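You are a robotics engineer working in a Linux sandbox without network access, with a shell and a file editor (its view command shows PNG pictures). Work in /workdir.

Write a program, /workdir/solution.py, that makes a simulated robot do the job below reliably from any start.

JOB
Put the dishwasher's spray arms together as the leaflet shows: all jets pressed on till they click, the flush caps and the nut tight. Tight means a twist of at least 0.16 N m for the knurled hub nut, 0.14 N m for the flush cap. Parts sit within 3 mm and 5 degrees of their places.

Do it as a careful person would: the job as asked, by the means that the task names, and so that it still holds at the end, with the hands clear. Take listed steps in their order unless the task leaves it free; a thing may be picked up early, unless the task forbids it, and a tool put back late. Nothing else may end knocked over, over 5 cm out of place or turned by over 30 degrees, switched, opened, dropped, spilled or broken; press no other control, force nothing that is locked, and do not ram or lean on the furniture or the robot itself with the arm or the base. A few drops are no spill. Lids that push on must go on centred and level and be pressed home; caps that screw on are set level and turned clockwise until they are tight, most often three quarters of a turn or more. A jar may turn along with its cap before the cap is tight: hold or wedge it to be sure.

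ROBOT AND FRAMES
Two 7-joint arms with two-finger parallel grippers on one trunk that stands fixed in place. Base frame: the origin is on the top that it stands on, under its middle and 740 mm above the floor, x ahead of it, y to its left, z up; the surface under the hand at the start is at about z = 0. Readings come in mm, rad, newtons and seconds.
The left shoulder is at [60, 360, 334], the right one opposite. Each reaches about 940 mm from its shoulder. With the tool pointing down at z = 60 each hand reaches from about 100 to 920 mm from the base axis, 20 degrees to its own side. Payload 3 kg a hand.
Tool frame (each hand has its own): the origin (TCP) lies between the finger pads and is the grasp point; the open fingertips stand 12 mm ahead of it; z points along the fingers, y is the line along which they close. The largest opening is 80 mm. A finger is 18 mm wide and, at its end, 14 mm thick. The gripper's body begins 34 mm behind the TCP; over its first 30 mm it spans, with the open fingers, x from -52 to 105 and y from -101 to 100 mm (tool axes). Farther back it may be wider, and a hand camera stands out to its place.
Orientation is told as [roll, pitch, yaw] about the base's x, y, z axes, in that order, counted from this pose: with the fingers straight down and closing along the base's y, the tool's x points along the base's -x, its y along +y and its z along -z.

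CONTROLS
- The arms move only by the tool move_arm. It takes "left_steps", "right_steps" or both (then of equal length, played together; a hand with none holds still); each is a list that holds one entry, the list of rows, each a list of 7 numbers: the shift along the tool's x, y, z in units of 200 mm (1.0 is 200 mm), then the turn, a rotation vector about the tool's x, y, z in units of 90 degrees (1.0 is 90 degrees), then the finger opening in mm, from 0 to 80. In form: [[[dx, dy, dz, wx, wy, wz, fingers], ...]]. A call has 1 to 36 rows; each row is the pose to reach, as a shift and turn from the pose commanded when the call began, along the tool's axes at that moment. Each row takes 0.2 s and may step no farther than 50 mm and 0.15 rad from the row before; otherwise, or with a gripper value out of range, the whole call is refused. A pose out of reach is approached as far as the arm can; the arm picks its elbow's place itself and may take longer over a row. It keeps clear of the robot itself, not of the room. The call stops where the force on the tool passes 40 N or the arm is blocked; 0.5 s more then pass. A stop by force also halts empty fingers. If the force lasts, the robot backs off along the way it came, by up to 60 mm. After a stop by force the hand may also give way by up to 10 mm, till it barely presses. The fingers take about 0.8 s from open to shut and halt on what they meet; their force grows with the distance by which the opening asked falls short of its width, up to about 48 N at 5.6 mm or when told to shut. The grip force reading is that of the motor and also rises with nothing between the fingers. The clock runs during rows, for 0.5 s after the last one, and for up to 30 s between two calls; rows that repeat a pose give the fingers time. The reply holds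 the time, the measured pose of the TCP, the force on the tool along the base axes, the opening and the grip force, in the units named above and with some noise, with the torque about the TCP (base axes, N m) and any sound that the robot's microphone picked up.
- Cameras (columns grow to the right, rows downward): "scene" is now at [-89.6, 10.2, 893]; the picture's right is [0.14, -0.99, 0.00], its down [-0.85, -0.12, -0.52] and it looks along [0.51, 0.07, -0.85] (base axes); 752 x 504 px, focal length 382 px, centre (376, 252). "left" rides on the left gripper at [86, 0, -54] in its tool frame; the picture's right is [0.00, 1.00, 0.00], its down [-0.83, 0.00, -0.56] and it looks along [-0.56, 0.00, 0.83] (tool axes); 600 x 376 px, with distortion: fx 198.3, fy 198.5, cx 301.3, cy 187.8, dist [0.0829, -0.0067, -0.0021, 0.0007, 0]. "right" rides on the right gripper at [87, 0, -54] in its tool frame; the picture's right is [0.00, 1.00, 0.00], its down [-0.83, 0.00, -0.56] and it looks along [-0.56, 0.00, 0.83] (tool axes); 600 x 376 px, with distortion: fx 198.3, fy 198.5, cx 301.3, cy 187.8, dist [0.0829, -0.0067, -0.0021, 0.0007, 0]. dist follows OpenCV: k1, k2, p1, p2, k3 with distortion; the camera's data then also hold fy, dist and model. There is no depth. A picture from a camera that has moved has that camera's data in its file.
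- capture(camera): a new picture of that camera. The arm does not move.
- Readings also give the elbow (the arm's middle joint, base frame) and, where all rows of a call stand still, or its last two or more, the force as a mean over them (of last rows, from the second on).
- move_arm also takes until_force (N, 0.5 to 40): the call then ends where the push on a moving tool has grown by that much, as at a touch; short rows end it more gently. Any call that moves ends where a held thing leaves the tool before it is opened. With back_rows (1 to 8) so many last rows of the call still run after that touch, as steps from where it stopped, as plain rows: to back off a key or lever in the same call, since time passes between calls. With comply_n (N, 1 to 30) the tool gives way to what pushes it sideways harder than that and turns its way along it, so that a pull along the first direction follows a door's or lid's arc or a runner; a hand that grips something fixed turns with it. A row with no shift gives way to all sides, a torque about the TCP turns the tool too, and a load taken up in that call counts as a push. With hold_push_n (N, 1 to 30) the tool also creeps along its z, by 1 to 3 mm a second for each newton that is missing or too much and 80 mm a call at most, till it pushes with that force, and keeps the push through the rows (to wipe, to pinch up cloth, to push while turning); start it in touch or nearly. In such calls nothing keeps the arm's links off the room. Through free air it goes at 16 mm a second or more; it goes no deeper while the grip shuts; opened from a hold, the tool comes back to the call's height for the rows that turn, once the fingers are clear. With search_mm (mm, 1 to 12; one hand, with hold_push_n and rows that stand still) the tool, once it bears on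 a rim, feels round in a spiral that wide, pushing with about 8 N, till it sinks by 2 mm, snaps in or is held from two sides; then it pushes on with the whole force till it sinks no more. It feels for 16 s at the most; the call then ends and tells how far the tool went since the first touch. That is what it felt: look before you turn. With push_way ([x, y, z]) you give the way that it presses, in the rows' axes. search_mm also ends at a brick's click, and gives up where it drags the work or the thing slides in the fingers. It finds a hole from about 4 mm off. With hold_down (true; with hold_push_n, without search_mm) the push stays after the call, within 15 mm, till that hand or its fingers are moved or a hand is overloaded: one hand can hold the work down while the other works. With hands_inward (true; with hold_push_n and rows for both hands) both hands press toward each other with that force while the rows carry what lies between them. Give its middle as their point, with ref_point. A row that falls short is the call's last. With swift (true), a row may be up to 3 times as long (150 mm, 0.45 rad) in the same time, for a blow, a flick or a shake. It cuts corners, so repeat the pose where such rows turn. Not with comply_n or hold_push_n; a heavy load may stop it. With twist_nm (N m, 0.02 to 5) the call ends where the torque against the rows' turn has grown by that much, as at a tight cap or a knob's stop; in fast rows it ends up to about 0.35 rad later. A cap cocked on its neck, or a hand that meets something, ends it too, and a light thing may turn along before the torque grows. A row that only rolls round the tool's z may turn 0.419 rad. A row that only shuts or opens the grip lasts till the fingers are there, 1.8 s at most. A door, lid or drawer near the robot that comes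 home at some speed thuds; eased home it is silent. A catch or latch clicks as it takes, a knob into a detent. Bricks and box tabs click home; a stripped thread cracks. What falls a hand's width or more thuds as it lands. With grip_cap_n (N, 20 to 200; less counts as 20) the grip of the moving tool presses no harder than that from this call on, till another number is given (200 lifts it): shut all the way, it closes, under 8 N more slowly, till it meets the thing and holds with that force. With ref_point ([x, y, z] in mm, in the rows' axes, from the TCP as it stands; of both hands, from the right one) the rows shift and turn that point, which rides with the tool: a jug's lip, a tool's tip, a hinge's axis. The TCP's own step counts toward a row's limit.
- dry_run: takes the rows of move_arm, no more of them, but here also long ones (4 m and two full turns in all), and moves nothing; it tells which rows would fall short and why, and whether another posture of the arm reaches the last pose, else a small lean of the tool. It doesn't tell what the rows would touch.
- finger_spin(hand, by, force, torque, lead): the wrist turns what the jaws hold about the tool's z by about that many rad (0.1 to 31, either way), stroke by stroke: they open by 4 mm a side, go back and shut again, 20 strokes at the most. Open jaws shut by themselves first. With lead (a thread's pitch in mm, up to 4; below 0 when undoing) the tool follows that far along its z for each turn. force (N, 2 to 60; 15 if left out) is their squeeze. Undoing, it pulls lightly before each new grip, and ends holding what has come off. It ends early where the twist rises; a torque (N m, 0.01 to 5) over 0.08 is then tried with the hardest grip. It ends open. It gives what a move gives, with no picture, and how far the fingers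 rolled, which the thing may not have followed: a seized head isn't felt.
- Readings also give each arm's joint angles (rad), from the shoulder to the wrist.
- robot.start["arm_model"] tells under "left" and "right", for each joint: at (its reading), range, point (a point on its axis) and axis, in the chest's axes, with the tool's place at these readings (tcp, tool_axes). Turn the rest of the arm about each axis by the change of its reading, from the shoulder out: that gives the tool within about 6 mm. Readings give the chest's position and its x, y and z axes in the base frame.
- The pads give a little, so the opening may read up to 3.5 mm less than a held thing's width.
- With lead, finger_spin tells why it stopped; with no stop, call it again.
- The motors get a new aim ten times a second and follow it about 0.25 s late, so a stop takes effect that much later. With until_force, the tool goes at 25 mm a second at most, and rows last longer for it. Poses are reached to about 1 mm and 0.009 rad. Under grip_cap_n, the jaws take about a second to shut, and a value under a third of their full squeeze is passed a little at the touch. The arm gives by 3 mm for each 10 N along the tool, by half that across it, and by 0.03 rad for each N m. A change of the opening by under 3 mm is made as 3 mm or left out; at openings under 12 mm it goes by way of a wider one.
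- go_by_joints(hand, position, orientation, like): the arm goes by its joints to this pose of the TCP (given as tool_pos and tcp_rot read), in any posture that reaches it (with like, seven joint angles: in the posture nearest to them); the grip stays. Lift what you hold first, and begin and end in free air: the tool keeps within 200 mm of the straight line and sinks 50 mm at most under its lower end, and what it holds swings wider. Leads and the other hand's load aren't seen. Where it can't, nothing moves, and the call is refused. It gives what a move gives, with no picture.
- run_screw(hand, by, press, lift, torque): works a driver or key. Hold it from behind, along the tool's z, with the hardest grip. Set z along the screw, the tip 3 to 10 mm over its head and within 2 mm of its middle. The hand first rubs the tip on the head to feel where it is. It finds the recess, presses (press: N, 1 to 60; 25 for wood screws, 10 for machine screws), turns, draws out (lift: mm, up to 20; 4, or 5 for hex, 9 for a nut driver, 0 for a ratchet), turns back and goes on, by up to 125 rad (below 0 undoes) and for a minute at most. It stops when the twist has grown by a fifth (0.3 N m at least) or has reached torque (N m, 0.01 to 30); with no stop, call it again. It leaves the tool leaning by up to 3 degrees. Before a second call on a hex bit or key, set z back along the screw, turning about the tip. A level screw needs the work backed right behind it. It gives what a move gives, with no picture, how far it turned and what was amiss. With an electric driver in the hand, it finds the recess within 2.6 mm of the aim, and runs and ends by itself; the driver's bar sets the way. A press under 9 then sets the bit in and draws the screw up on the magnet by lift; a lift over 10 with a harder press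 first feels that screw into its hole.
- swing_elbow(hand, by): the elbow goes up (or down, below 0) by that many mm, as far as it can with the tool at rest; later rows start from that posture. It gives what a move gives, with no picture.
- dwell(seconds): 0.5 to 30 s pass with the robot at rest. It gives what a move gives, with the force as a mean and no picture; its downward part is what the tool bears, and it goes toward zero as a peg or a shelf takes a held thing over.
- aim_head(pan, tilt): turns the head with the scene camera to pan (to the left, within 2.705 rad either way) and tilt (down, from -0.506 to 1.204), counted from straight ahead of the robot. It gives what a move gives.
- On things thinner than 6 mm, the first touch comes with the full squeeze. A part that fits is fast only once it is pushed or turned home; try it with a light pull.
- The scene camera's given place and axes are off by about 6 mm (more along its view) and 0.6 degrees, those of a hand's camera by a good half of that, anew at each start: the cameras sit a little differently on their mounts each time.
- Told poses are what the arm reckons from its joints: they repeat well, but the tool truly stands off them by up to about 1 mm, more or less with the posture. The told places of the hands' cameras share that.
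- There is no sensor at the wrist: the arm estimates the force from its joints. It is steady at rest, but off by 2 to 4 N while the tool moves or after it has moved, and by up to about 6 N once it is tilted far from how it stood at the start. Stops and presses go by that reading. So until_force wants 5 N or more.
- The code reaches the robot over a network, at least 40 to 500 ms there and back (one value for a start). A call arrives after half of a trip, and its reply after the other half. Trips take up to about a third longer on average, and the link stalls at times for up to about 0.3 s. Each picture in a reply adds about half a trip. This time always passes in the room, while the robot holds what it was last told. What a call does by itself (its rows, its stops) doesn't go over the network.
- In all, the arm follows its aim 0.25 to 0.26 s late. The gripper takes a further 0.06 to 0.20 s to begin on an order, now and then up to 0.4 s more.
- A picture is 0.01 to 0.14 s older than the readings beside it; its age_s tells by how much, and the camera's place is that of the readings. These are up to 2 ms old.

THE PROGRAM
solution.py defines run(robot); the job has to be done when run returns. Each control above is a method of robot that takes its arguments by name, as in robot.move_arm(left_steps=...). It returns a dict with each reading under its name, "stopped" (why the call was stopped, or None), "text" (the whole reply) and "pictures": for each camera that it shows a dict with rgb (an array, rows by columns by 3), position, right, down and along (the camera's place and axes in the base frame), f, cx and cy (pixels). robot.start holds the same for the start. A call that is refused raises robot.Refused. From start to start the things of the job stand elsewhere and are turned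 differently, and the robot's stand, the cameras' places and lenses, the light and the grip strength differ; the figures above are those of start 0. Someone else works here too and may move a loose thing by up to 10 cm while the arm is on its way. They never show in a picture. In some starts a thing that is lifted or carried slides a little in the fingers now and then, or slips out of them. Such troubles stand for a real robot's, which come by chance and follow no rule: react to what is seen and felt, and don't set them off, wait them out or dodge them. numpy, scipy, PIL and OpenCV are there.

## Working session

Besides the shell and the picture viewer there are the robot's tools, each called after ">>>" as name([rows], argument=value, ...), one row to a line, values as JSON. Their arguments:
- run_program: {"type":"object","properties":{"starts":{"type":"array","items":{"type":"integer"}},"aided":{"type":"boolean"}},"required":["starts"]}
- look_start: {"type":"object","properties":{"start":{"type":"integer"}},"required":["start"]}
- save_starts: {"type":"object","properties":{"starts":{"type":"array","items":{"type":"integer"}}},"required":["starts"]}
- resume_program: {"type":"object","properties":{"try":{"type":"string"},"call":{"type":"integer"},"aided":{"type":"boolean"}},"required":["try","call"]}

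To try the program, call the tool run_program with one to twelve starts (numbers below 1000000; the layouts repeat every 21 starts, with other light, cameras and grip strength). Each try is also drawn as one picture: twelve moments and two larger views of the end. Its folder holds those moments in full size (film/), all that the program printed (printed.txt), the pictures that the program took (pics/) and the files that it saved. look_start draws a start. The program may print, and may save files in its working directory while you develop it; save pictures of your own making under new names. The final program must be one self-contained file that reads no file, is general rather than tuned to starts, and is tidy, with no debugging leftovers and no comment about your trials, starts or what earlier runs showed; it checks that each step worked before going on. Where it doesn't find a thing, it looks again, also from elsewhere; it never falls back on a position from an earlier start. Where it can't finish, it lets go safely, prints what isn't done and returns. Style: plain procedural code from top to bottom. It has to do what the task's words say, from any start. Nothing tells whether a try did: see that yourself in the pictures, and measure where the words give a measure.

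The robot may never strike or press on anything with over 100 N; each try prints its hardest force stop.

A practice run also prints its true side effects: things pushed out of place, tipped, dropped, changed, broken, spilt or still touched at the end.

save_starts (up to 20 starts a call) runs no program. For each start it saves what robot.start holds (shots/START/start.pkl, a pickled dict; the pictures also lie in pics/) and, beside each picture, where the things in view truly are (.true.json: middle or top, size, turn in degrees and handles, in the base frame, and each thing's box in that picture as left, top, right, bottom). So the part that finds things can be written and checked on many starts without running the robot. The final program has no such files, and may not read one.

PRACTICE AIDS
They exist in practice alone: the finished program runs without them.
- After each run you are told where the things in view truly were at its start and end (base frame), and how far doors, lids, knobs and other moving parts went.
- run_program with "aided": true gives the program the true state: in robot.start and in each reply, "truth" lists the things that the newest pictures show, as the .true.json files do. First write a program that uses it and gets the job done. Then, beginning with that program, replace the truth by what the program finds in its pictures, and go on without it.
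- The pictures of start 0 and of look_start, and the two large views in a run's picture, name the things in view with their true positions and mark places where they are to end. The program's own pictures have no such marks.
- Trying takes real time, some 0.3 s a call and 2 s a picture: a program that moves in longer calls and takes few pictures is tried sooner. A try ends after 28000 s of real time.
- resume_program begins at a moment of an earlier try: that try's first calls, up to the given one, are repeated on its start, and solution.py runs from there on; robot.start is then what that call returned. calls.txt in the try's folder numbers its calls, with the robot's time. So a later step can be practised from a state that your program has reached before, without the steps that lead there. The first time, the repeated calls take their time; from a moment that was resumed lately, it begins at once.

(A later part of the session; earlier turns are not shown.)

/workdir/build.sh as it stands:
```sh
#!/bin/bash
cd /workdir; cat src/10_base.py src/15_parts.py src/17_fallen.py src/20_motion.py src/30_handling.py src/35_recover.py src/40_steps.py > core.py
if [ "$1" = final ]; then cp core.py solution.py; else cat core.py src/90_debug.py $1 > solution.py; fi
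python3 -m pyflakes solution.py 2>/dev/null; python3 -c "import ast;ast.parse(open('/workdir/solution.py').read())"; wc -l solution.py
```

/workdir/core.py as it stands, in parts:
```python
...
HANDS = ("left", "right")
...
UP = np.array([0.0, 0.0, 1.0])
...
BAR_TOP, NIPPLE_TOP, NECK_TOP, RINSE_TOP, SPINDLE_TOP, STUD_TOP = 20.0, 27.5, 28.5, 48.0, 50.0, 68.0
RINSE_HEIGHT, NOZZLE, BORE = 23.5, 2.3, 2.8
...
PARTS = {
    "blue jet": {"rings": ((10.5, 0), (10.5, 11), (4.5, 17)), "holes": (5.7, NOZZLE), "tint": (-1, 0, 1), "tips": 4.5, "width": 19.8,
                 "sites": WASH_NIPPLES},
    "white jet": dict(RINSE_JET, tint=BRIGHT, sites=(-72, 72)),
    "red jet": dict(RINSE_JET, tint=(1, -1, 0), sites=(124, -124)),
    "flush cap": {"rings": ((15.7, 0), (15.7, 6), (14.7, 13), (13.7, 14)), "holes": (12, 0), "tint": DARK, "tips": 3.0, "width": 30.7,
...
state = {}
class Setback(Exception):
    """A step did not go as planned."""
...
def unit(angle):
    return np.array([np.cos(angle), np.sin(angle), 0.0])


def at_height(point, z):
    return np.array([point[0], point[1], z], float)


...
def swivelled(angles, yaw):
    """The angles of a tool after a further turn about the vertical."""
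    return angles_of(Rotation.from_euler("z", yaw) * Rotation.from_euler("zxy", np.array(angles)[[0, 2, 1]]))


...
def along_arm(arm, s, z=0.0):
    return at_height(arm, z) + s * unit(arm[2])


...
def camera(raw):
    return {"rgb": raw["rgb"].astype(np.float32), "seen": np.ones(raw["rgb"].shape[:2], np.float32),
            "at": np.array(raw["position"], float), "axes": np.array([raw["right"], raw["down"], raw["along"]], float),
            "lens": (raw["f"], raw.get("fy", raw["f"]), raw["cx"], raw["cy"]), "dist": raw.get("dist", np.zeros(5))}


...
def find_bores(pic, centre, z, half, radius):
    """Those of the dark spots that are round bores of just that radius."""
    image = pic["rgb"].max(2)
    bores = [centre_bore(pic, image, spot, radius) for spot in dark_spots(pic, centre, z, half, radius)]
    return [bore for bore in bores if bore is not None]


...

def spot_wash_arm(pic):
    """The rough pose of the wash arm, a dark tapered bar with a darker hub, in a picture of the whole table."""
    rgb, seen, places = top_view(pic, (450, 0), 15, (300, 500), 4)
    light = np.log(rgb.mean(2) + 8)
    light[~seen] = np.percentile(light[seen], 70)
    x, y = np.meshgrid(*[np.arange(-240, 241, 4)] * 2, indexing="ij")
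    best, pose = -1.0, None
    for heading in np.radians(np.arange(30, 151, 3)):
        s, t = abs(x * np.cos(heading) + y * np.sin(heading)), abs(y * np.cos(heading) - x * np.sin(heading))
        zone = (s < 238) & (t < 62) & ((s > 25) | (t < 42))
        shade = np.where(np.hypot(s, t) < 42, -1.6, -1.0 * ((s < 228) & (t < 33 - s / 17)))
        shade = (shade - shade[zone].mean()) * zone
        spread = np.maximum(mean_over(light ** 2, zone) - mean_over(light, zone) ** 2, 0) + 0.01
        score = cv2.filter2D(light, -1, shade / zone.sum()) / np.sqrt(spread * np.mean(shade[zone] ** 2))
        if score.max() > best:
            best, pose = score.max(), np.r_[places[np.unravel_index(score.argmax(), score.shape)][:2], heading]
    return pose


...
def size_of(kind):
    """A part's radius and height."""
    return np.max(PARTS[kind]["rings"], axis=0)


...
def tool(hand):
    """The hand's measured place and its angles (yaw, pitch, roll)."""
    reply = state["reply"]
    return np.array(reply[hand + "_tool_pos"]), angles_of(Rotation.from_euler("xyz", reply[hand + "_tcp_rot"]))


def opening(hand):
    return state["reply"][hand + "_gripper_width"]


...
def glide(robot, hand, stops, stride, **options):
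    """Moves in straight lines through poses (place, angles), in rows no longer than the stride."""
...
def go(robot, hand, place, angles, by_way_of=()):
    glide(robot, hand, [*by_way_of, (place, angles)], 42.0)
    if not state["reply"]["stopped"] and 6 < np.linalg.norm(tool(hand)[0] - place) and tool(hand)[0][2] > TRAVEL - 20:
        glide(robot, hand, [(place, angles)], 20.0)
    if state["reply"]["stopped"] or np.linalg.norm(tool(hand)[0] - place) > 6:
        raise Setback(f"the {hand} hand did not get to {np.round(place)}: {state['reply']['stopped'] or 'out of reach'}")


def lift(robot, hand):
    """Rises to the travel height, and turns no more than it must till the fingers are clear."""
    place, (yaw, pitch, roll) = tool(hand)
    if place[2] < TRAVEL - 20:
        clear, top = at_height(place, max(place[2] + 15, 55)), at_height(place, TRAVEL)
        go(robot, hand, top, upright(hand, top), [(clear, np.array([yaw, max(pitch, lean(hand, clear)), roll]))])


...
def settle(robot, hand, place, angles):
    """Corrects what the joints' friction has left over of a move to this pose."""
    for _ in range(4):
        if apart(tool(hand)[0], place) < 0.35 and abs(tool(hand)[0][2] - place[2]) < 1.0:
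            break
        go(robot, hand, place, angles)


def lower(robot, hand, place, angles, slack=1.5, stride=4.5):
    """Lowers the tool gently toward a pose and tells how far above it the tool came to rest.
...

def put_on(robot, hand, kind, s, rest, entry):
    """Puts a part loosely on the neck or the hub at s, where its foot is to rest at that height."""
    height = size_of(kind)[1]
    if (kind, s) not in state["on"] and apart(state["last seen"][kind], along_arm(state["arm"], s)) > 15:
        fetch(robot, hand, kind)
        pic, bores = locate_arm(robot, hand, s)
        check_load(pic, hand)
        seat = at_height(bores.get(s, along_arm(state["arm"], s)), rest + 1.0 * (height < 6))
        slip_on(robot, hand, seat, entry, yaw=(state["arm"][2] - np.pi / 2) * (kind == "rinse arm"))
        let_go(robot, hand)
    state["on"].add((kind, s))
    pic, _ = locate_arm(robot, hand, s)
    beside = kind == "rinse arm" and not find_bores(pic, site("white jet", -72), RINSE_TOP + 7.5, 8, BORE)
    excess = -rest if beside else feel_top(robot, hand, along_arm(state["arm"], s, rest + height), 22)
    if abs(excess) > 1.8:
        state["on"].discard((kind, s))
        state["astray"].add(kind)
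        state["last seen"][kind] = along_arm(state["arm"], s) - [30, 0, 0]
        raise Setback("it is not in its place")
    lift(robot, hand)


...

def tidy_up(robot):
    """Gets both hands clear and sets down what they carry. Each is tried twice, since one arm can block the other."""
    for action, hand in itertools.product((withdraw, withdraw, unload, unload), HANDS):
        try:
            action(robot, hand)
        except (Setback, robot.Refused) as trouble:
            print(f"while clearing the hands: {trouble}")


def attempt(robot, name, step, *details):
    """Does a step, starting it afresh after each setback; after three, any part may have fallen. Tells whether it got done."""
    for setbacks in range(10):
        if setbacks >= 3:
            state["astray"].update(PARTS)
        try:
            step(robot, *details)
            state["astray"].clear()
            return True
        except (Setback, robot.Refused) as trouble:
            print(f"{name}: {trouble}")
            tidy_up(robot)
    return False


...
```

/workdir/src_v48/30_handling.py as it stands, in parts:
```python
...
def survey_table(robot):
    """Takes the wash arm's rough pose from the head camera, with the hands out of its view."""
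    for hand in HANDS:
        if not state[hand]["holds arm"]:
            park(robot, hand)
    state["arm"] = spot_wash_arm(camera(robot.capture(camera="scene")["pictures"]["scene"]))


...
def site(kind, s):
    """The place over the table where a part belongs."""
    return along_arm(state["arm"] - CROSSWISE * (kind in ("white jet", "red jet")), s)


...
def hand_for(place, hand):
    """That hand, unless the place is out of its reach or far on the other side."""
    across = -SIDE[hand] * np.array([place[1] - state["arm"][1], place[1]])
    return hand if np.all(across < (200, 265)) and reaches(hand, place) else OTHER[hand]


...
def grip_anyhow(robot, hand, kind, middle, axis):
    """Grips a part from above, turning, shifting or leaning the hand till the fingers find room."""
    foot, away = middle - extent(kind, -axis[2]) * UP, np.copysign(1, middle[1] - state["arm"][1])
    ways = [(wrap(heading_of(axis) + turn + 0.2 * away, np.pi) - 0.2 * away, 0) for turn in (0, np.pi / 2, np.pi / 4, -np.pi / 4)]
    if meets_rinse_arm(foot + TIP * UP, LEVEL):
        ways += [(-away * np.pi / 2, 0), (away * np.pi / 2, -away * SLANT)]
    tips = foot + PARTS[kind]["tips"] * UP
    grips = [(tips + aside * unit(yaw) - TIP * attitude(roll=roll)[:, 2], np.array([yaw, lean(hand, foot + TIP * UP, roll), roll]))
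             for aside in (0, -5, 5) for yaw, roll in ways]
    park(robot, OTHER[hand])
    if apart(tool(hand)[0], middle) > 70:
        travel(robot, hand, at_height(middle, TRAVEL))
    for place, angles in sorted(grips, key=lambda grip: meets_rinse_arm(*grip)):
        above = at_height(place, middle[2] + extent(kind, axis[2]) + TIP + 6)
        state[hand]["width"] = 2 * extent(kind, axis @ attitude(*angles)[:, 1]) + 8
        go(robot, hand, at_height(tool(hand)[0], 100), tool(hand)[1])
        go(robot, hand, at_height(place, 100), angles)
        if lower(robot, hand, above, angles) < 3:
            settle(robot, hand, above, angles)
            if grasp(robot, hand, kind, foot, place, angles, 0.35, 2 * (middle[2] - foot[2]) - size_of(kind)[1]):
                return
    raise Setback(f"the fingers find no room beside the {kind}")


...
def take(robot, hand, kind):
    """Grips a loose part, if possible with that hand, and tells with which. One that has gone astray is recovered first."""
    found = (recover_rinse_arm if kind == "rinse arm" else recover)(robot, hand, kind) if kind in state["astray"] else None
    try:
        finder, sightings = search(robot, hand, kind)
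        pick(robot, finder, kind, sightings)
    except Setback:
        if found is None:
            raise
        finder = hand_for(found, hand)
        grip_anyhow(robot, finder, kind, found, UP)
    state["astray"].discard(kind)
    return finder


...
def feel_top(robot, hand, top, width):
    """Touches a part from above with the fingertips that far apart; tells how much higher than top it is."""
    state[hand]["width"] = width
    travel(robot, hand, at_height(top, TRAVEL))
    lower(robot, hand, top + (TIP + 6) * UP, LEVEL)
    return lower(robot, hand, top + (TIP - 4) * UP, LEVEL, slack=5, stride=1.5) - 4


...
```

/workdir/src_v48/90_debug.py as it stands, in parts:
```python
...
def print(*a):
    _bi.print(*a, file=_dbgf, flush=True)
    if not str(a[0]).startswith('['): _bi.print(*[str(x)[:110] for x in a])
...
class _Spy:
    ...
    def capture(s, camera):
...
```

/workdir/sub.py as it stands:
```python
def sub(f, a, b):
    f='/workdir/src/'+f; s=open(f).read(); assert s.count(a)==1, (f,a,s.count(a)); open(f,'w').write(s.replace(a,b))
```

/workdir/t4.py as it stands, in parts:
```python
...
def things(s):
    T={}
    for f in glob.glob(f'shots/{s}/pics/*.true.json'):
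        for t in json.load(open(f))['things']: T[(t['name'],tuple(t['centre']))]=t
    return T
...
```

View /tmp/m.png

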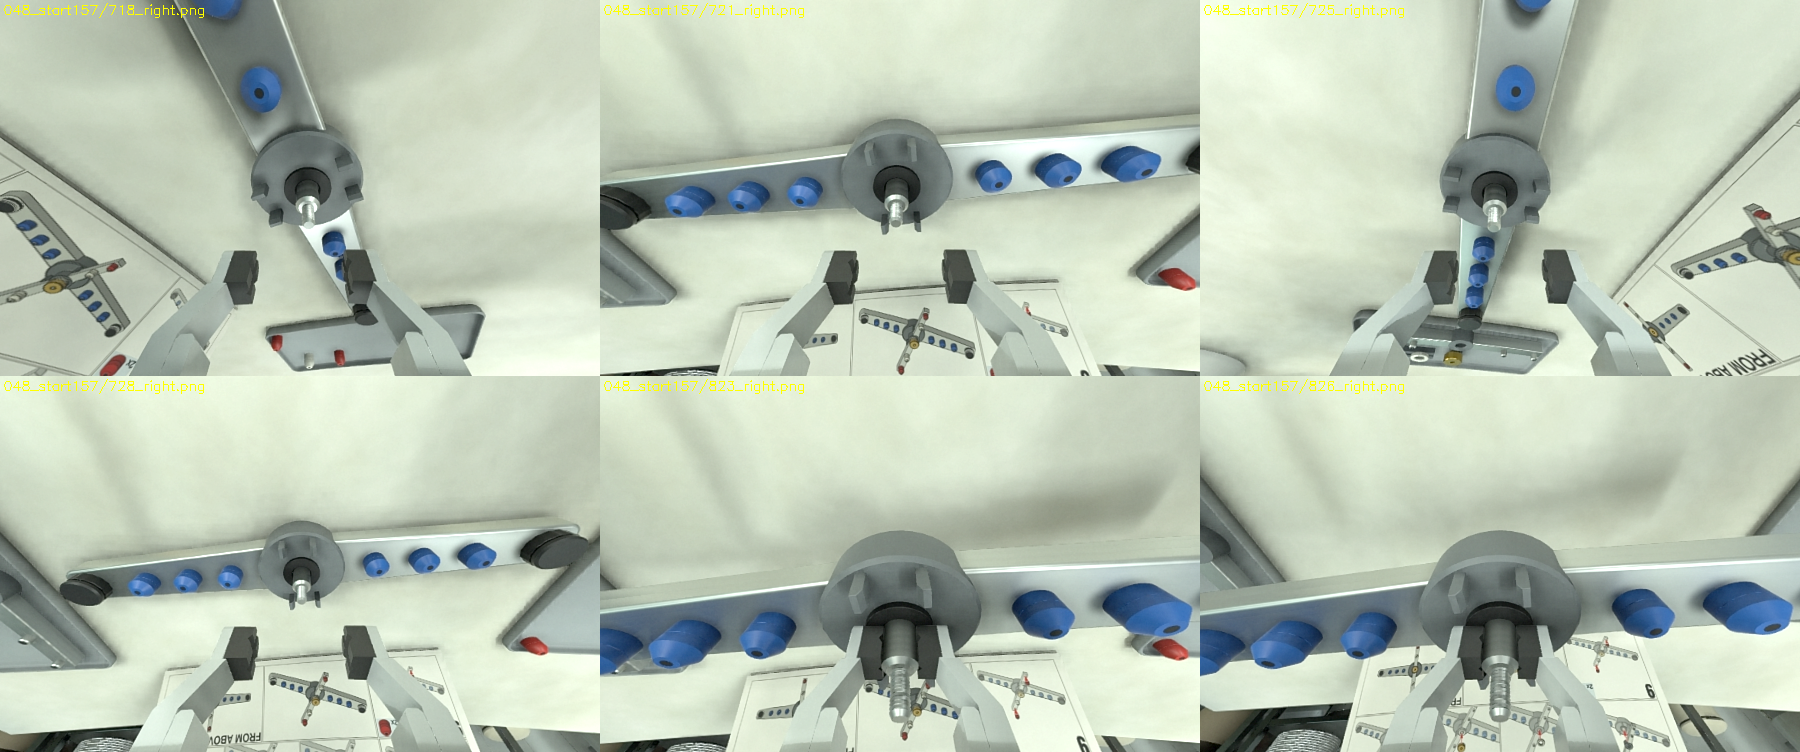

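```bash
cd /workdir && cat src/90_debug.py; cat mkres.py; cat seal_exp.py; cat ev.sh; P=runs/048_start157/pics; python mont.py /tmp/m.png 3 1.0 - $P/627_right.png $P/634_right.png $P/641_right.png
```

```text
# ---- DEBUG (not part of the final program)
import pickle as _pickle, time as _time, traceback as _tb, copy as _copy
np.set_printoptions(suppress=True, precision=2, linewidth=220)
import builtins as _bi
_dbgf = open('dbg.txt', 'w'); _jf = open('joints.txt', 'w')
def print(*a):
    _bi.print(*a, file=_dbgf, flush=True)
    if not str(a[0]).startswith('['): _bi.print(*[str(x)[:110] for x in a])
LOG = []; DBG = {'calls': 0, 'truth': None}
NAMES={"blue jet":"blue wash jet","red jet":"red rinse jet","white jet":"white rinse jet","flush cap":"flush cap","hub seal":"hub seal","washer":"bearing washer","hub nut":"knurled hub nut","rinse arm":"rinse arm"}
def _t(): return f"[{state['reply']['t']:7.1f} #{DBG['calls']}]"
def _short(v):
    if isinstance(v, dict): return '{..}' if 'rgb' in v or len(v) > 4 else str({k: _short(x) for k, x in v.items()})
    if isinstance(v, np.ndarray): return str(v.round(2))
    if isinstance(v, (list, tuple)): return '(' + ','.join(_short(x) for x in v) + ')'
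    if isinstance(v, float): return f'{v:.2f}'
    return '' if hasattr(v, 'move_arm') else str(v)
def _trace(name, post=None):
    f = globals()[name]
    def g(*a, **k):
        r = f(*a, **k)
        print(_t(), name, ' '.join(_short(x) for x in a)[:110], '->', _short(r)[:150], post(*a) if post else '')
        return r
    globals()[name] = g
def _hand(*a):
    h = [x for x in a if isinstance(x, str) and x in HANDS][0]; r = state['reply']
    return f"p={tool(h)[0].round(1)} F={r[h+'_wrist_force']} Tz={r[h+'_torque'][2]} w={opening(h)} gf={r[h+'_gripper_force']}"
for _n in ('lower', 'fingers', 'feel_top', 'press', 'twist_tight'): _trace(_n, _hand)
for _n in ('check_load', 'solve_mount', 'grasp', 'grip_anyhow', 'stand_up', 'take', 'turn_over', 'recover', 'spot_rinse_arm', 'find_rinse_arm'): _trace(_n)
def _near(robot, hand, kind, spot):
    return 'TRUE ' + str([(t['centre'], t['tilt']) for t in DBG['truth'] or [] if t['name'] == NAMES[kind] and apart(t['centre'], spot) < 60])
_trace('examine', _near)
_de = differential_evolution
def differential_evolution(*a, **k):
    r = _de(*a, **k); print(_t(), 'fit', r.x[:3].round(1), np.degrees(r.x[3:]).round(), 'score', round(-r.fun, 2)); return r
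_lc = look_closer
def look_closer(robot, hand, kind, sightings, foot):
    r = _lc(robot, hand, kind, sightings, foot); f, m = triangulate(kind, sightings); print(_t(), 'closer', kind, r, 'tri', f, round(m, 2)); return r
_trace('locate_arm', lambda *a: f"arm={state['arm'][:2].round(1)} {np.degrees(state['arm'][2]):.1f}")
class _Spy:
    def __init__(s, robot): s._r = robot; s.start = robot.start; s.Refused = robot.Refused
    def move_arm(s, **k):
        r = s._r.move_arm(**k); DBG['calls'] += 1
        for h in HANDS:
            if h + '_steps' in k: _jf.write(f"{DBG['calls']}|{DBG.get('step')}|{h}|{r[h + '_tool_pos']}|{r[h + '_tcp_rot']}|{r[h + '_joint angles']}\n"); _jf.flush()
        for h in HANDS:
            if state[h]['holds arm'] and np.linalg.norm(r[h + '_wrist_force']) > 12: print(f"[{r['t']:7.1f} #{DBG['calls']}] HOLD", h, r[h + '_wrist_force'], r[h + '_tool_pos'], list(k))
        extra = {a: r.get(a) for a in ('stopped', 'heard') if r.get(a)}
        if 'search_mm' in k: extra['text'] = [l for l in r['text'].split('\n') if 'first touch' in l]
        if 'out of reach' in r['text']: extra['reach'] = [l for l in r['text'].split('\n') if 'out of reach' in l][0][30:] + str([r[h + '_joint angles'] for h in HANDS])
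        if extra and not ('until_force' in k and 'as much as was asked' in str(r.get('stopped')) and not r.get('heard')):
            h = [h for h in HANDS if h + '_steps' in k][0]
            print(f"[{r['t']:7.1f} #{DBG['calls']}] EVENT", str(extra)[:420], r[h + '_tool_pos'], r[h + '_wrist_force'], r[h + '_gripper_width'])
        return r
    def dwell(s, **k):
        r = s._r.dwell(**k); DBG['calls'] += 1; return r
    def swing_elbow(s, **k):
        j = state['reply'][k['hand'] + '_joint angles']; r = s._r.swing_elbow(**k); DBG['calls'] += 1
        print(f"[{r['t']:7.1f} #{DBG['calls']}] SWING", k['hand'], j, '->', r[k['hand'] + '_joint angles'], r[k['hand'] + '_tool_pos']); return r
    def go_by_joints(s, **k):
        j = state['reply'][k['hand'] + '_joint angles']
        try: r = s._r.go_by_joints(**k)
        except s.Refused as e: print(_t(), 'JOINTS refused', j, e); raise
        DBG['calls'] += 1
        print(f"[{r['t']:7.1f} #{DBG['calls']}] JOINTS", k['hand'], j, '->', r[k['hand'] + '_joint angles'], r[k['hand'] + '_tool_pos'], r.get('stopped')); return r
    def capture(s, camera):
        r = s._r.capture(camera=camera); DBG['calls'] += 1; DBG['truth'] = r.get('truth')
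        if camera in HANDS:
            p, a = tool(camera); st = state[camera]
            LOG.append(dict(hand=camera, ja=joint_axes(camera), place=p, angles=a, width=opening(camera), mount=st['mount'].copy(), dz=st['rise'], call=DBG['calls'], tag=DBG.get('step'), truth=r.get('truth'), load=st['load'], arm=state['arm'].copy(), on=set(state['on'])))
            if st['load'] and r.get('truth'):
                c = [t for t in r['truth'] if t['name'] == NAMES[st['load']['kind']]]
                c = min(c, key=lambda t: np.linalg.norm(np.array(t['centre']) - p), default=None)
                if c: print(_t(), 'HELD', c['name'], 'true-assumed', (np.r_[c['centre'][:2], c['foot_top_z'][0]] - p - st['load']['offset']).round(1), 'tilt', c['tilt'])
        return r
    def __getattr__(s, n): return getattr(s._r, n)
_attempt = attempt
def attempt(robot, name, step, *details):
    DBG['step'] = name
    print(_t(), '=====', name, f'(cpu {_time.process_time():.0f})')
    SAVED[name] = (DBG['calls'], _copy.deepcopy({k: v for k, v in state.items() if k != 'reply'}))
    _pickle.dump(LOG, open('log.pkl', 'wb')); _pickle.dump(SAVED, open('saved.pkl', 'wb'))
    return _attempt(robot, name, step, *details)
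SAVED = {}
_run = run
def run(robot):
    try: _run(_Spy(robot))
    except Exception: _tb.print_exc(); print(_tb.format_exc())
    _pickle.dump(LOG, open('log.pkl', 'wb'))
"""usage: mkres.py RUN 'step name' [extra.py]  -> builds solution.py that restores the state saved at that step"""
import sys,pickle,base64,subprocess
run,name=sys.argv[1:3]
S=pickle.load(open(f'runs/{run}/saved.pkl','rb'))
name=[k for k in S if name in k][0]
call,st=S[name]
txt=f'''
import base64 as _b
_ST=_pickle.loads(_b.b64decode({base64.b64encode(pickle.dumps(st))!r}))
_begin=begin
def begin(robot):
    state.update(_ST); state['reply']=robot.start; DBG['calls']={call}
    if 'after_restore' in globals(): after_restore(robot)
_plan=plan
def plan():
    p=_plan(); k=[s[0] for s in p].index({name!r}); return p[k:][:globals().get('NSTEPS',99)]
'''
if len(sys.argv)>3: txt+=open(sys.argv[3]).read()
open('/tmp/res.py','w').write(txt)
subprocess.run(['./build.sh','/tmp/res.py'])
print(run,name,'call',call)

# ---- practice only: the seal is aimed a little beside the spindle
_plan = plan
def plan():
    return [s for s in _plan() if 'calibrate the right' in s[0] or 'hub seal' in s[0]]
_slip_on = slip_on
EXP = {'done': False}
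def slip_on(robot, hand, seat, entry, yaw=0.0):
    if not EXP['done']:
        EXP['done'] = True
        rng = np.random.default_rng(int(abs(robot.start['left_tool_pos'][1]) * 10) + 1)
        miss = rng.uniform(0.5, 1.8) * unit(rng.uniform(0, 6.28))
        print('[ aim off by', miss)
        seat = seat + miss
    return _slip_on(robot, hand, seat, entry, yaw)
#!/bin/bash
# setbacks per run
for d in "$@"; do echo "=== $d"; grep -v '^\[' $d/dbg.txt | cut -c1-190 | sed -E 's/\[[-0-9. ]+\]/[..]/' | uniq -c; done
```

View /tmp/m.png

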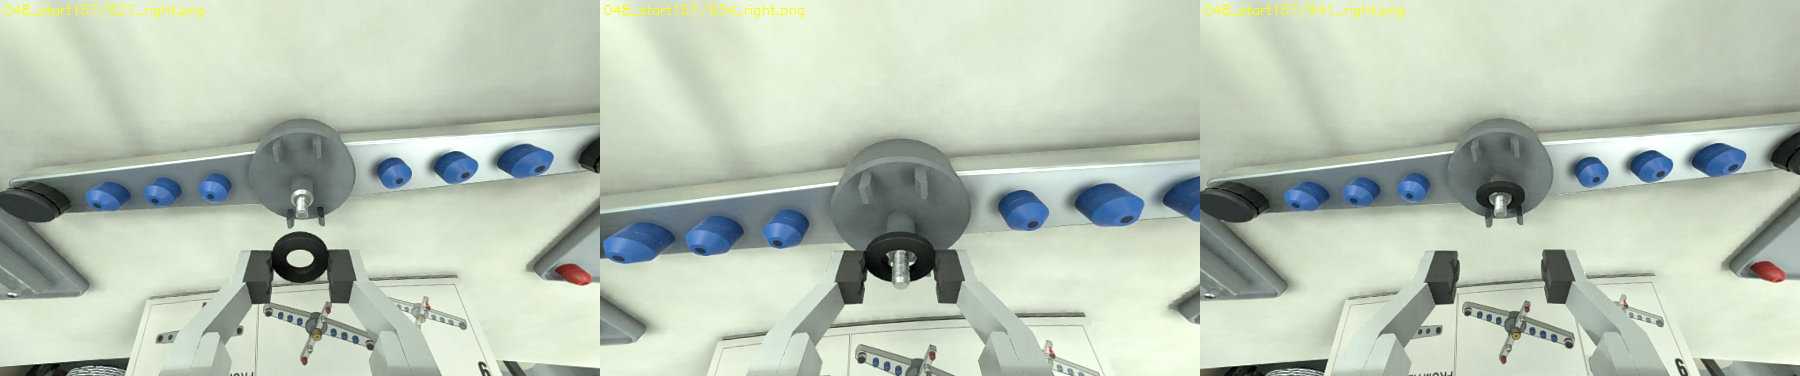

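```bash
cd /workdir && python - <<'E'
from sub import sub
import glob
def anysub(old,new):
    fs=[f for f in glob.glob('src/[1-4]*.py') if old in open(f).read()]
    assert len(fs)==1,(old,fs)
    sub(fs[0].split('/')[1],old,new)
# 1 feel again
anysub('''    beside = kind == "rinse arm" and not find_bores(pic, site("white jet", -72), RINSE_TOP + 7.5, 8, BORE)
    excess = -rest if beside else feel_top(robot, hand, along_arm(state["arm"], s, rest + height), 22)
    if abs(excess) > 1.8:
        state["on"].discard((kind, s))
        state["astray"].add(kind)
        state["last seen"][kind] = along_arm(state["arm"], s) - [30, 0, 0]
        raise Setback("it is not in its place")
    lift(robot, hand)
''','''    beside = kind == "rinse arm" and not find_bores(pic, site("white jet", -72), RINSE_TOP + 7.5, 8, BORE)
    if beside or not is_seated(robot, hand, along_arm(state["arm"], s, rest + height)):
        state["on"].discard((kind, s))
        state["astray"].add(kind)
        state["last seen"][kind] = along_arm(state["arm"], s) - [30, 0, 0]
        raise Setback("it is not in its place")
''')
anysub('''def put_on(robot, hand, kind, s, rest, entry):
''','''def is_seated(robot, hand, top):
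    """Feels whether a part's top is at that place. One that hangs on its pin is touched again, since a touch can free it."""
    for _ in range(3):
        excess = feel_top(robot, hand, top, 22)
        lift(robot, hand)
        if excess < 1.8:
            break
    return abs(excess) < 1.8


def put_on(robot, hand, kind, s, rest, entry):
''')
# 2 thin rings
anysub('''    tips = foot + PARTS[kind]["tips"] * UP
    grips =''','''    tips, height = foot + PARTS[kind]["tips"] * UP, size_of(kind)[1]
    grips =''')
anysub('''angles, 0.35, 2 * (middle[2] - foot[2]) - size_of(kind)[1]):''','''angles, 0.7 if height < 6 else 0.35, 2 * (middle[2] - foot[2]) - height):''')
anysub('''        finder = hand_for(found, hand)
        grip_anyhow''','''        finder, state["last seen"][kind] = hand_for(found, hand), found
        grip_anyhow''')
# 3 survey
anysub('''def spot_wash_arm(pic):
    """The rough pose of the wash arm, a dark tapered bar with a darker hub, in a picture of the whole table."""
''','''def spot_wash_arm(pic, near=0.0, within=500.0):
    """The rough pose of the wash arm, a dark tapered bar with a darker hub, whose y is within that much of near."""
''')
anysub('''        if score.max() > best:
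''','''        score[abs(places[..., 1] - near) > within] = -1
        if score.max() > best:
''')
anysub('''spot_wash_arm(camera(robot.capture(camera="scene")["pictures"]["scene"]))''','''spot_wash_arm(camera(robot.capture(camera="scene")["pictures"]["scene"]), state["table y"], 150)''')
# 4 bumps
anysub('''        glide(robot, hand, [(place, angles)], 20.0)
''','''        glide(robot, hand, [(place, angles)], 20.0)
    state["bumps"] += bool(state["reply"]["stopped"])
''')
anysub('''    """Does a step, starting it afresh after each setback; after three, any part may have fallen. Tells whether it got done."""
    for setbacks in range(10):
''','''    """Does a step and tells whether it got done.

    It starts afresh after each setback, unless the hands keep bumping into things. After three setbacks any part may have fallen.
    """
    state["bumps"] = 0
    for setbacks in range(10):
''')
anysub('''            tidy_up(robot)
    return False
''','''            tidy_up(robot)
        if state["bumps"] > 4:
            break
    return False
''')
E
sed -n '/^def take/,/^def fetch/p' src/30_handling.py; cat inject.py | head -60
```

```text
def take(robot, hand, kind):
    """Grips a loose part, if possible with that hand, and tells with which. One that has gone astray is recovered first."""
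    found = (recover_rinse_arm if kind == "rinse arm" else recover)(robot, hand, kind) if kind in state["astray"] else None
    try:
        finder, sightings = search(robot, hand, kind)
        pick(robot, finder, kind, sightings)
    except Setback:
        if found is None:
            raise
        finder, state["last seen"][kind] = hand_for(found, hand), found
        grip_anyhow(robot, finder, kind, found, UP)
    state["astray"].discard(kind)
    return finder


def fetch(robot, hand, kind):

# ---- practice only: lets parts fall while they are carried
_mv = _Spy.move_arm
INJ = {'rng': None, 'load': None, 'at': None, 'done': set()}
def _inject(s, **k):
    if INJ['rng'] is None: INJ['rng'] = np.random.default_rng(int(abs(s.start['left_tool_pos'][0]) * 10) + SEED)
    rng = INJ['rng']
    if state['reply']['t'] > 3600: raise RuntimeError('practice time is up')
    for h in HANDS:
        load = state[h]['load']
        if load and h + '_steps' in k and set(k) <= {h + '_steps', 'until_force'}:
            if INJ['load'] is not load:
                INJ['load'] = load
                INJ['at'] = int(rng.choice(WHEN)) if DBG['step'] not in INJ['done'] and rng.random() < CHANCE.get(load['kind'], 0.3) else None
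                INJ['done'].add(DBG['step'])
            if INJ['at'] is not None:
                INJ['at'] -= 1
                if INJ['at'] < 0 or 'until_force' in k:
                    INJ['at'] = None
                    rows = [list(r) for r in k[h + '_steps'][0]][:26]
                    j = int(rng.integers(len(rows)))
                    if 'until_force' in k: j = j * 2 // 3; rows = rows[:j + 1]
                    n = len(rows)
                    rows += [list(rows[-1]) for _ in range(9)]
                    for r in rows[j:j + 3]: r[6] = PARTS[load['kind']]['width'] + 10
                    print(_t(), 'INJECT', load['kind'], 'row', j, 'of', n, 'from', tool(h)[0], 'descent' if 'until_force' in k else '')
                    k = {h + '_steps': [rows]}
    return _mv(s, **k)
_Spy.move_arm = _inject
SEED = 5
WHEN = [0, 0, 1, 1, 99]
CHANCE = {"blue jet": 0.04, "white jet": 0.15, "red jet": 0.15, "flush cap": 0.1, "hub seal": 0.15, "washer": 0.15, "hub nut": 0.15, "rinse arm": 0.6}
```

```bash
cd /workdir && cat > /tmp/seal157.py <<'E'

def _go(robot):
    r = robot.start
    state.update({"reply": r, "arm": np.array([456.0, 122.0, np.radians(95)]), "table y": 120, "on": set(), "astray": set(), "last seen": {}, "bumps": 0})
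    for hand in HANDS:
        state[hand] = {"width": opening(hand), "mount": np.zeros(13), "rise": 0.0, "load": None, "holds arm": False}
    state['arm'][:2] = tool('right')[0][:2]
    print('start', tool('right'))
    print('seated', is_seated(robot, 'right', at_height(state['arm'], 32)))
    robot._r.capture(camera='right')
_run = _go
E
./build.sh /tmp/seal157.py
```

```text
1534 solution.py
```

>>> resume_program(try="048_start157", call=588, aided=false)

```text
start 157: the program ran to its end; ended at 827 s after 10 calls; force stops 0; side effects: none; picture: runs/049_start157/film.png
truly, at the start (base frame, mm): wash arm middle [452.0, 120.0, 34.0], turned -85.0 degrees; hub seal middle [363.0, -264.0, 14.0], turned -92.0 degrees; rinse arm middle [477.0, -190.0, 15.0], turned -92.0 degrees; bearing washer middle [416.0, -265.0, 14.0], turned -92.0 degrees; knurled hub nut middle [474.0, -267.0, 11.0], turned -92.0 degrees; blue wash jet middle [325.0, 510.0, 13.0], turned -90.0 degrees; blue wash jet middle [324.0, 367.0, 9.0], turned 30.0 degrees; blue wash jet middle [383.0, 510.0, 13.0], turned -90.0 degrees; blue wash jet middle [369.0, 452.0, 13.0], turned 142.0 degrees; blue wash jet middle [440.0, 510.0, 13.0], turned -90.0 degrees; blue wash jet middle [517.0, 408.0, 13.0], turned 179.0 degrees; flush cap middle [534.0, -269.0, 11.0], turned -92.0 degrees; flush cap middle [592.0, -271.0, 11.0], turned -92.0 degrees; red rinse jet middle [498.0, 510.0, 13.0], turned -90.0 degrees; white rinse jet middle [403.0, 404.0, 13.0], turned -153.0 degrees; white rinse jet middle [555.0, 510.0, 13.0], turned -90.0 degrees
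truly, at the end (base frame, mm): wash arm middle [453.0, 123.0, 34.0], turned -85.0 degrees; hub seal middle [453.0, 123.0, 30.0], turned -90.0 degrees; rinse arm middle [477.0, -190.0, 15.0], turned -92.0 degrees; blue wash jet middle [460.0, 53.0, 29.0], turned -90.0 degrees; blue wash jet middle [439.0, 276.0, 29.0], turned 120.0 degrees; blue wash jet middle [464.0, 12.0, 29.0], turned -90.0 degrees; blue wash jet middle [468.0, -30.0, 29.0], turned 142.0 degrees; blue wash jet middle [447.0, 193.0, 29.0], turned -90.0 degrees; blue wash jet middle [443.0, 235.0, 29.0], turned 178.0 degrees; flush cap middle [473.0, -84.0, 27.0], turned -92.0 degrees; flush cap middle [433.0, 330.0, 27.0], turned -92.0 degrees; red rinse jet middle [499.0, 510.0, 13.0], turned -90.0 degrees; white rinse jet middle [404.0, 404.0, 13.0], turned -153.0 degrees; white rinse jet middle [556.0, 510.0, 13.0], turned -90.0 degrees; red rinse jet middle [587.0, 420.0, 13.0], turned -125.0 degrees; grey jet tray middle [441.0, 475.0, 6.0], turned -90.0 degrees
start (array([454.7, 123. , 110.1]), array([0., 0., 0.]))
seated True
```

```bash
cd /workdir && cat runs/049_start157/dbg.txt | cut -c1-260; grep -h "feel_top\|lower right" runs/045_*/dbg.txt | grep feel_top | cut -c1-200 | head -14
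```

```text
start (array([454.7, 123. , 110.1]), array([0., 0., 0.]))
[  813.9 #2] lower  right [454.7 123.   50.4] [0. 0. 0.] -> 14.80 p=[455.2 123.8  65.2] F=[0.4, 0.4, 1.2] Tz=-0.04 w=22.1 gf=0.0
[  815.5 #3] lower  right [454.7 123.   40.4] [0. 0. 0.] -> 24.40 p=[455.6 123.7  64.8] F=[0.3, 0.7, 0.4] Tz=-0.06 w=22.1 gf=0.1
[  815.5 #3] feel_top  right [454.7 123.   32. ] 22 -> 20.40 p=[455.6 123.7  64.8] F=[0.3, 0.7, 0.4] Tz=-0.06 w=22.1 gf=0.1
[  823.4 #7] lower  right [454.7 123.   50.4] [0. 0. 0.] -> -0.30 p=[454.6 123.1  50.1] F=[-1.5, -0.1, 0.6] Tz=0.02 w=22.1 gf=0.1
[  825.8 #8] lower  right [454.7 123.   40.4] [0. 0. 0.] -> 4.60 p=[454.9 123.4  45. ] F=[0.0, 0.0, -0.1] Tz=-0.03 w=22.1 gf=0.1
[  825.8 #8] feel_top  right [454.7 123.   32. ] 22 -> 0.60 p=[454.9 123.4  45. ] F=[0.0, 0.0, -0.1] Tz=-0.03 w=22.1 gf=0.1
seated True
[   83.7 #63] feel_top  right [491.26 120.02  32.  ] 22 -> -0.20 p=[491.  120.1  44.2] F=[-0.6, 0.9, 1.8] Tz=0.17 w=21.7 gf=0.0
[  112.3 #66] feel_top  right [422.87   5.64  32.  ] 22 -> -0.20 p=[423.1   5.6  44.2] F=[-1.1, -0.3, 1.5] Tz=0.03 w=20.8 gf=0.2
[   84.7 #63] feel_top  right [457.08  16.32  32.  ] 22 -> -0.10 p=[457.5  16.7  44.3] F=[0.3, 0.3, 1.2] Tz=0.02 w=23.3 gf=0.0
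[   79.5 #61] feel_top  right [424.05 -75.5   32.  ] 22 -> 0.10 p=[424.2 -74.6  44.5] F=[-0.5, -0.6, -1.2] Tz=0.08 w=22.0 gf=0.0
[   93.7 #72] feel_top  right [468.26 125.92  32.  ] 22 -> 0.00 p=[468.2 126.   44.4] F=[-0.4, 0.0, 1.1] Tz=0.26 w=22.1 gf=0.1
[   81.0 #53] feel_top  right [485.04 131.56  32.  ] 22 -> 0.10 p=[485.6 132.1  44.5] F=[-1.9, -0.7, 6.8] Tz=-0.09 w=21.9 gf=0.0
[  102.1 #56] feel_top  right [420.08  17.15  32.  ] 22 -> 0.10 p=[420.2  17.3  44.5] F=[1.8, 2.0, 1.7] Tz=-0.04 w=23.2 gf=0.0
[   89.6 #56] feel_top  right [474.88 122.23  32.  ] 22 -> -0.10 p=[475.6 122.8  44.3] F=[0.3, 1.6, 5.1] Tz=0.07 w=21.7 gf=0.1
[   82.4 #56] feel_top  right [441.19 -40.12  32.  ] 22 -> -0.30 p=[441.5 -39.6  44.1] F=[0.7, -0.4, 0.7] Tz=0.13 w=22.1 gf=0.0
[   91.2 #61] feel_top  right [455.56 108.18  32.  ] 22 -> 0.10 p=[456.  109.3  44.5] F=[-0.2, -0.6, -0.8] Tz=-0.07 w=22.1 gf=0.0
[  896.4 #515] feel_top  right [453.54 120.09  32.  ] 22 -> 0.30 p=[453.8 120.4  44.7] F=[1.5, 1.1, 2.0] Tz=-0.01 w=22.0 gf=0.0
[   80.8 #62] feel_top  right [469.78  70.36  32.  ] 22 -> 0.10 p=[469.5  70.9  44.5] F=[-1.3, 0.8, 2.2] Tz=0.09 w=22.0 gf=0.0
```

```bash
cd /workdir && cat > hang_exp.py <<'E'

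# ---- practice only: the seal is let go off-centre on the spindle's top
_plan = plan
def plan():
    return [s for s in _plan() if 'calibrate the right' in s[0] or 'hub seal' in s[0]]
_slip_on = slip_on
EXP = {'done': False}
def slip_on(robot, hand, seat, entry, yaw=0.0):
    if EXP['done']:
        return _slip_on(robot, hand, seat, entry, yaw)
    EXP['done'] = True
    rng = np.random.default_rng(int(abs(robot.start['left_tool_pos'][1]) * 10) + 1)
    miss = rng.uniform(1.2, 3.2) * unit(rng.uniform(0, 6.28))
    print('[ aim off by', miss)
    load = state[hand]["load"]
    place, angles = seat + miss - load["offset"], swivelled(load["tilt"], yaw)
    above = place + (entry + 2.5 - seat[2]) * UP
    lower(robot, hand, above, angles); settle(robot, hand, above, angles)
    lower(robot, hand, above - 5.5 * UP, angles, slack=2.0, stride=2.0)
_mv = _Spy.move_arm
def _limit(s, **k):
    if state['reply']['t'] > 330: raise RuntimeError('practice time is up')
    return _mv(s, **k)
_Spy.move_arm = _limit
E
./build.sh hang_exp.py
```

```text
1547 solution.py
```

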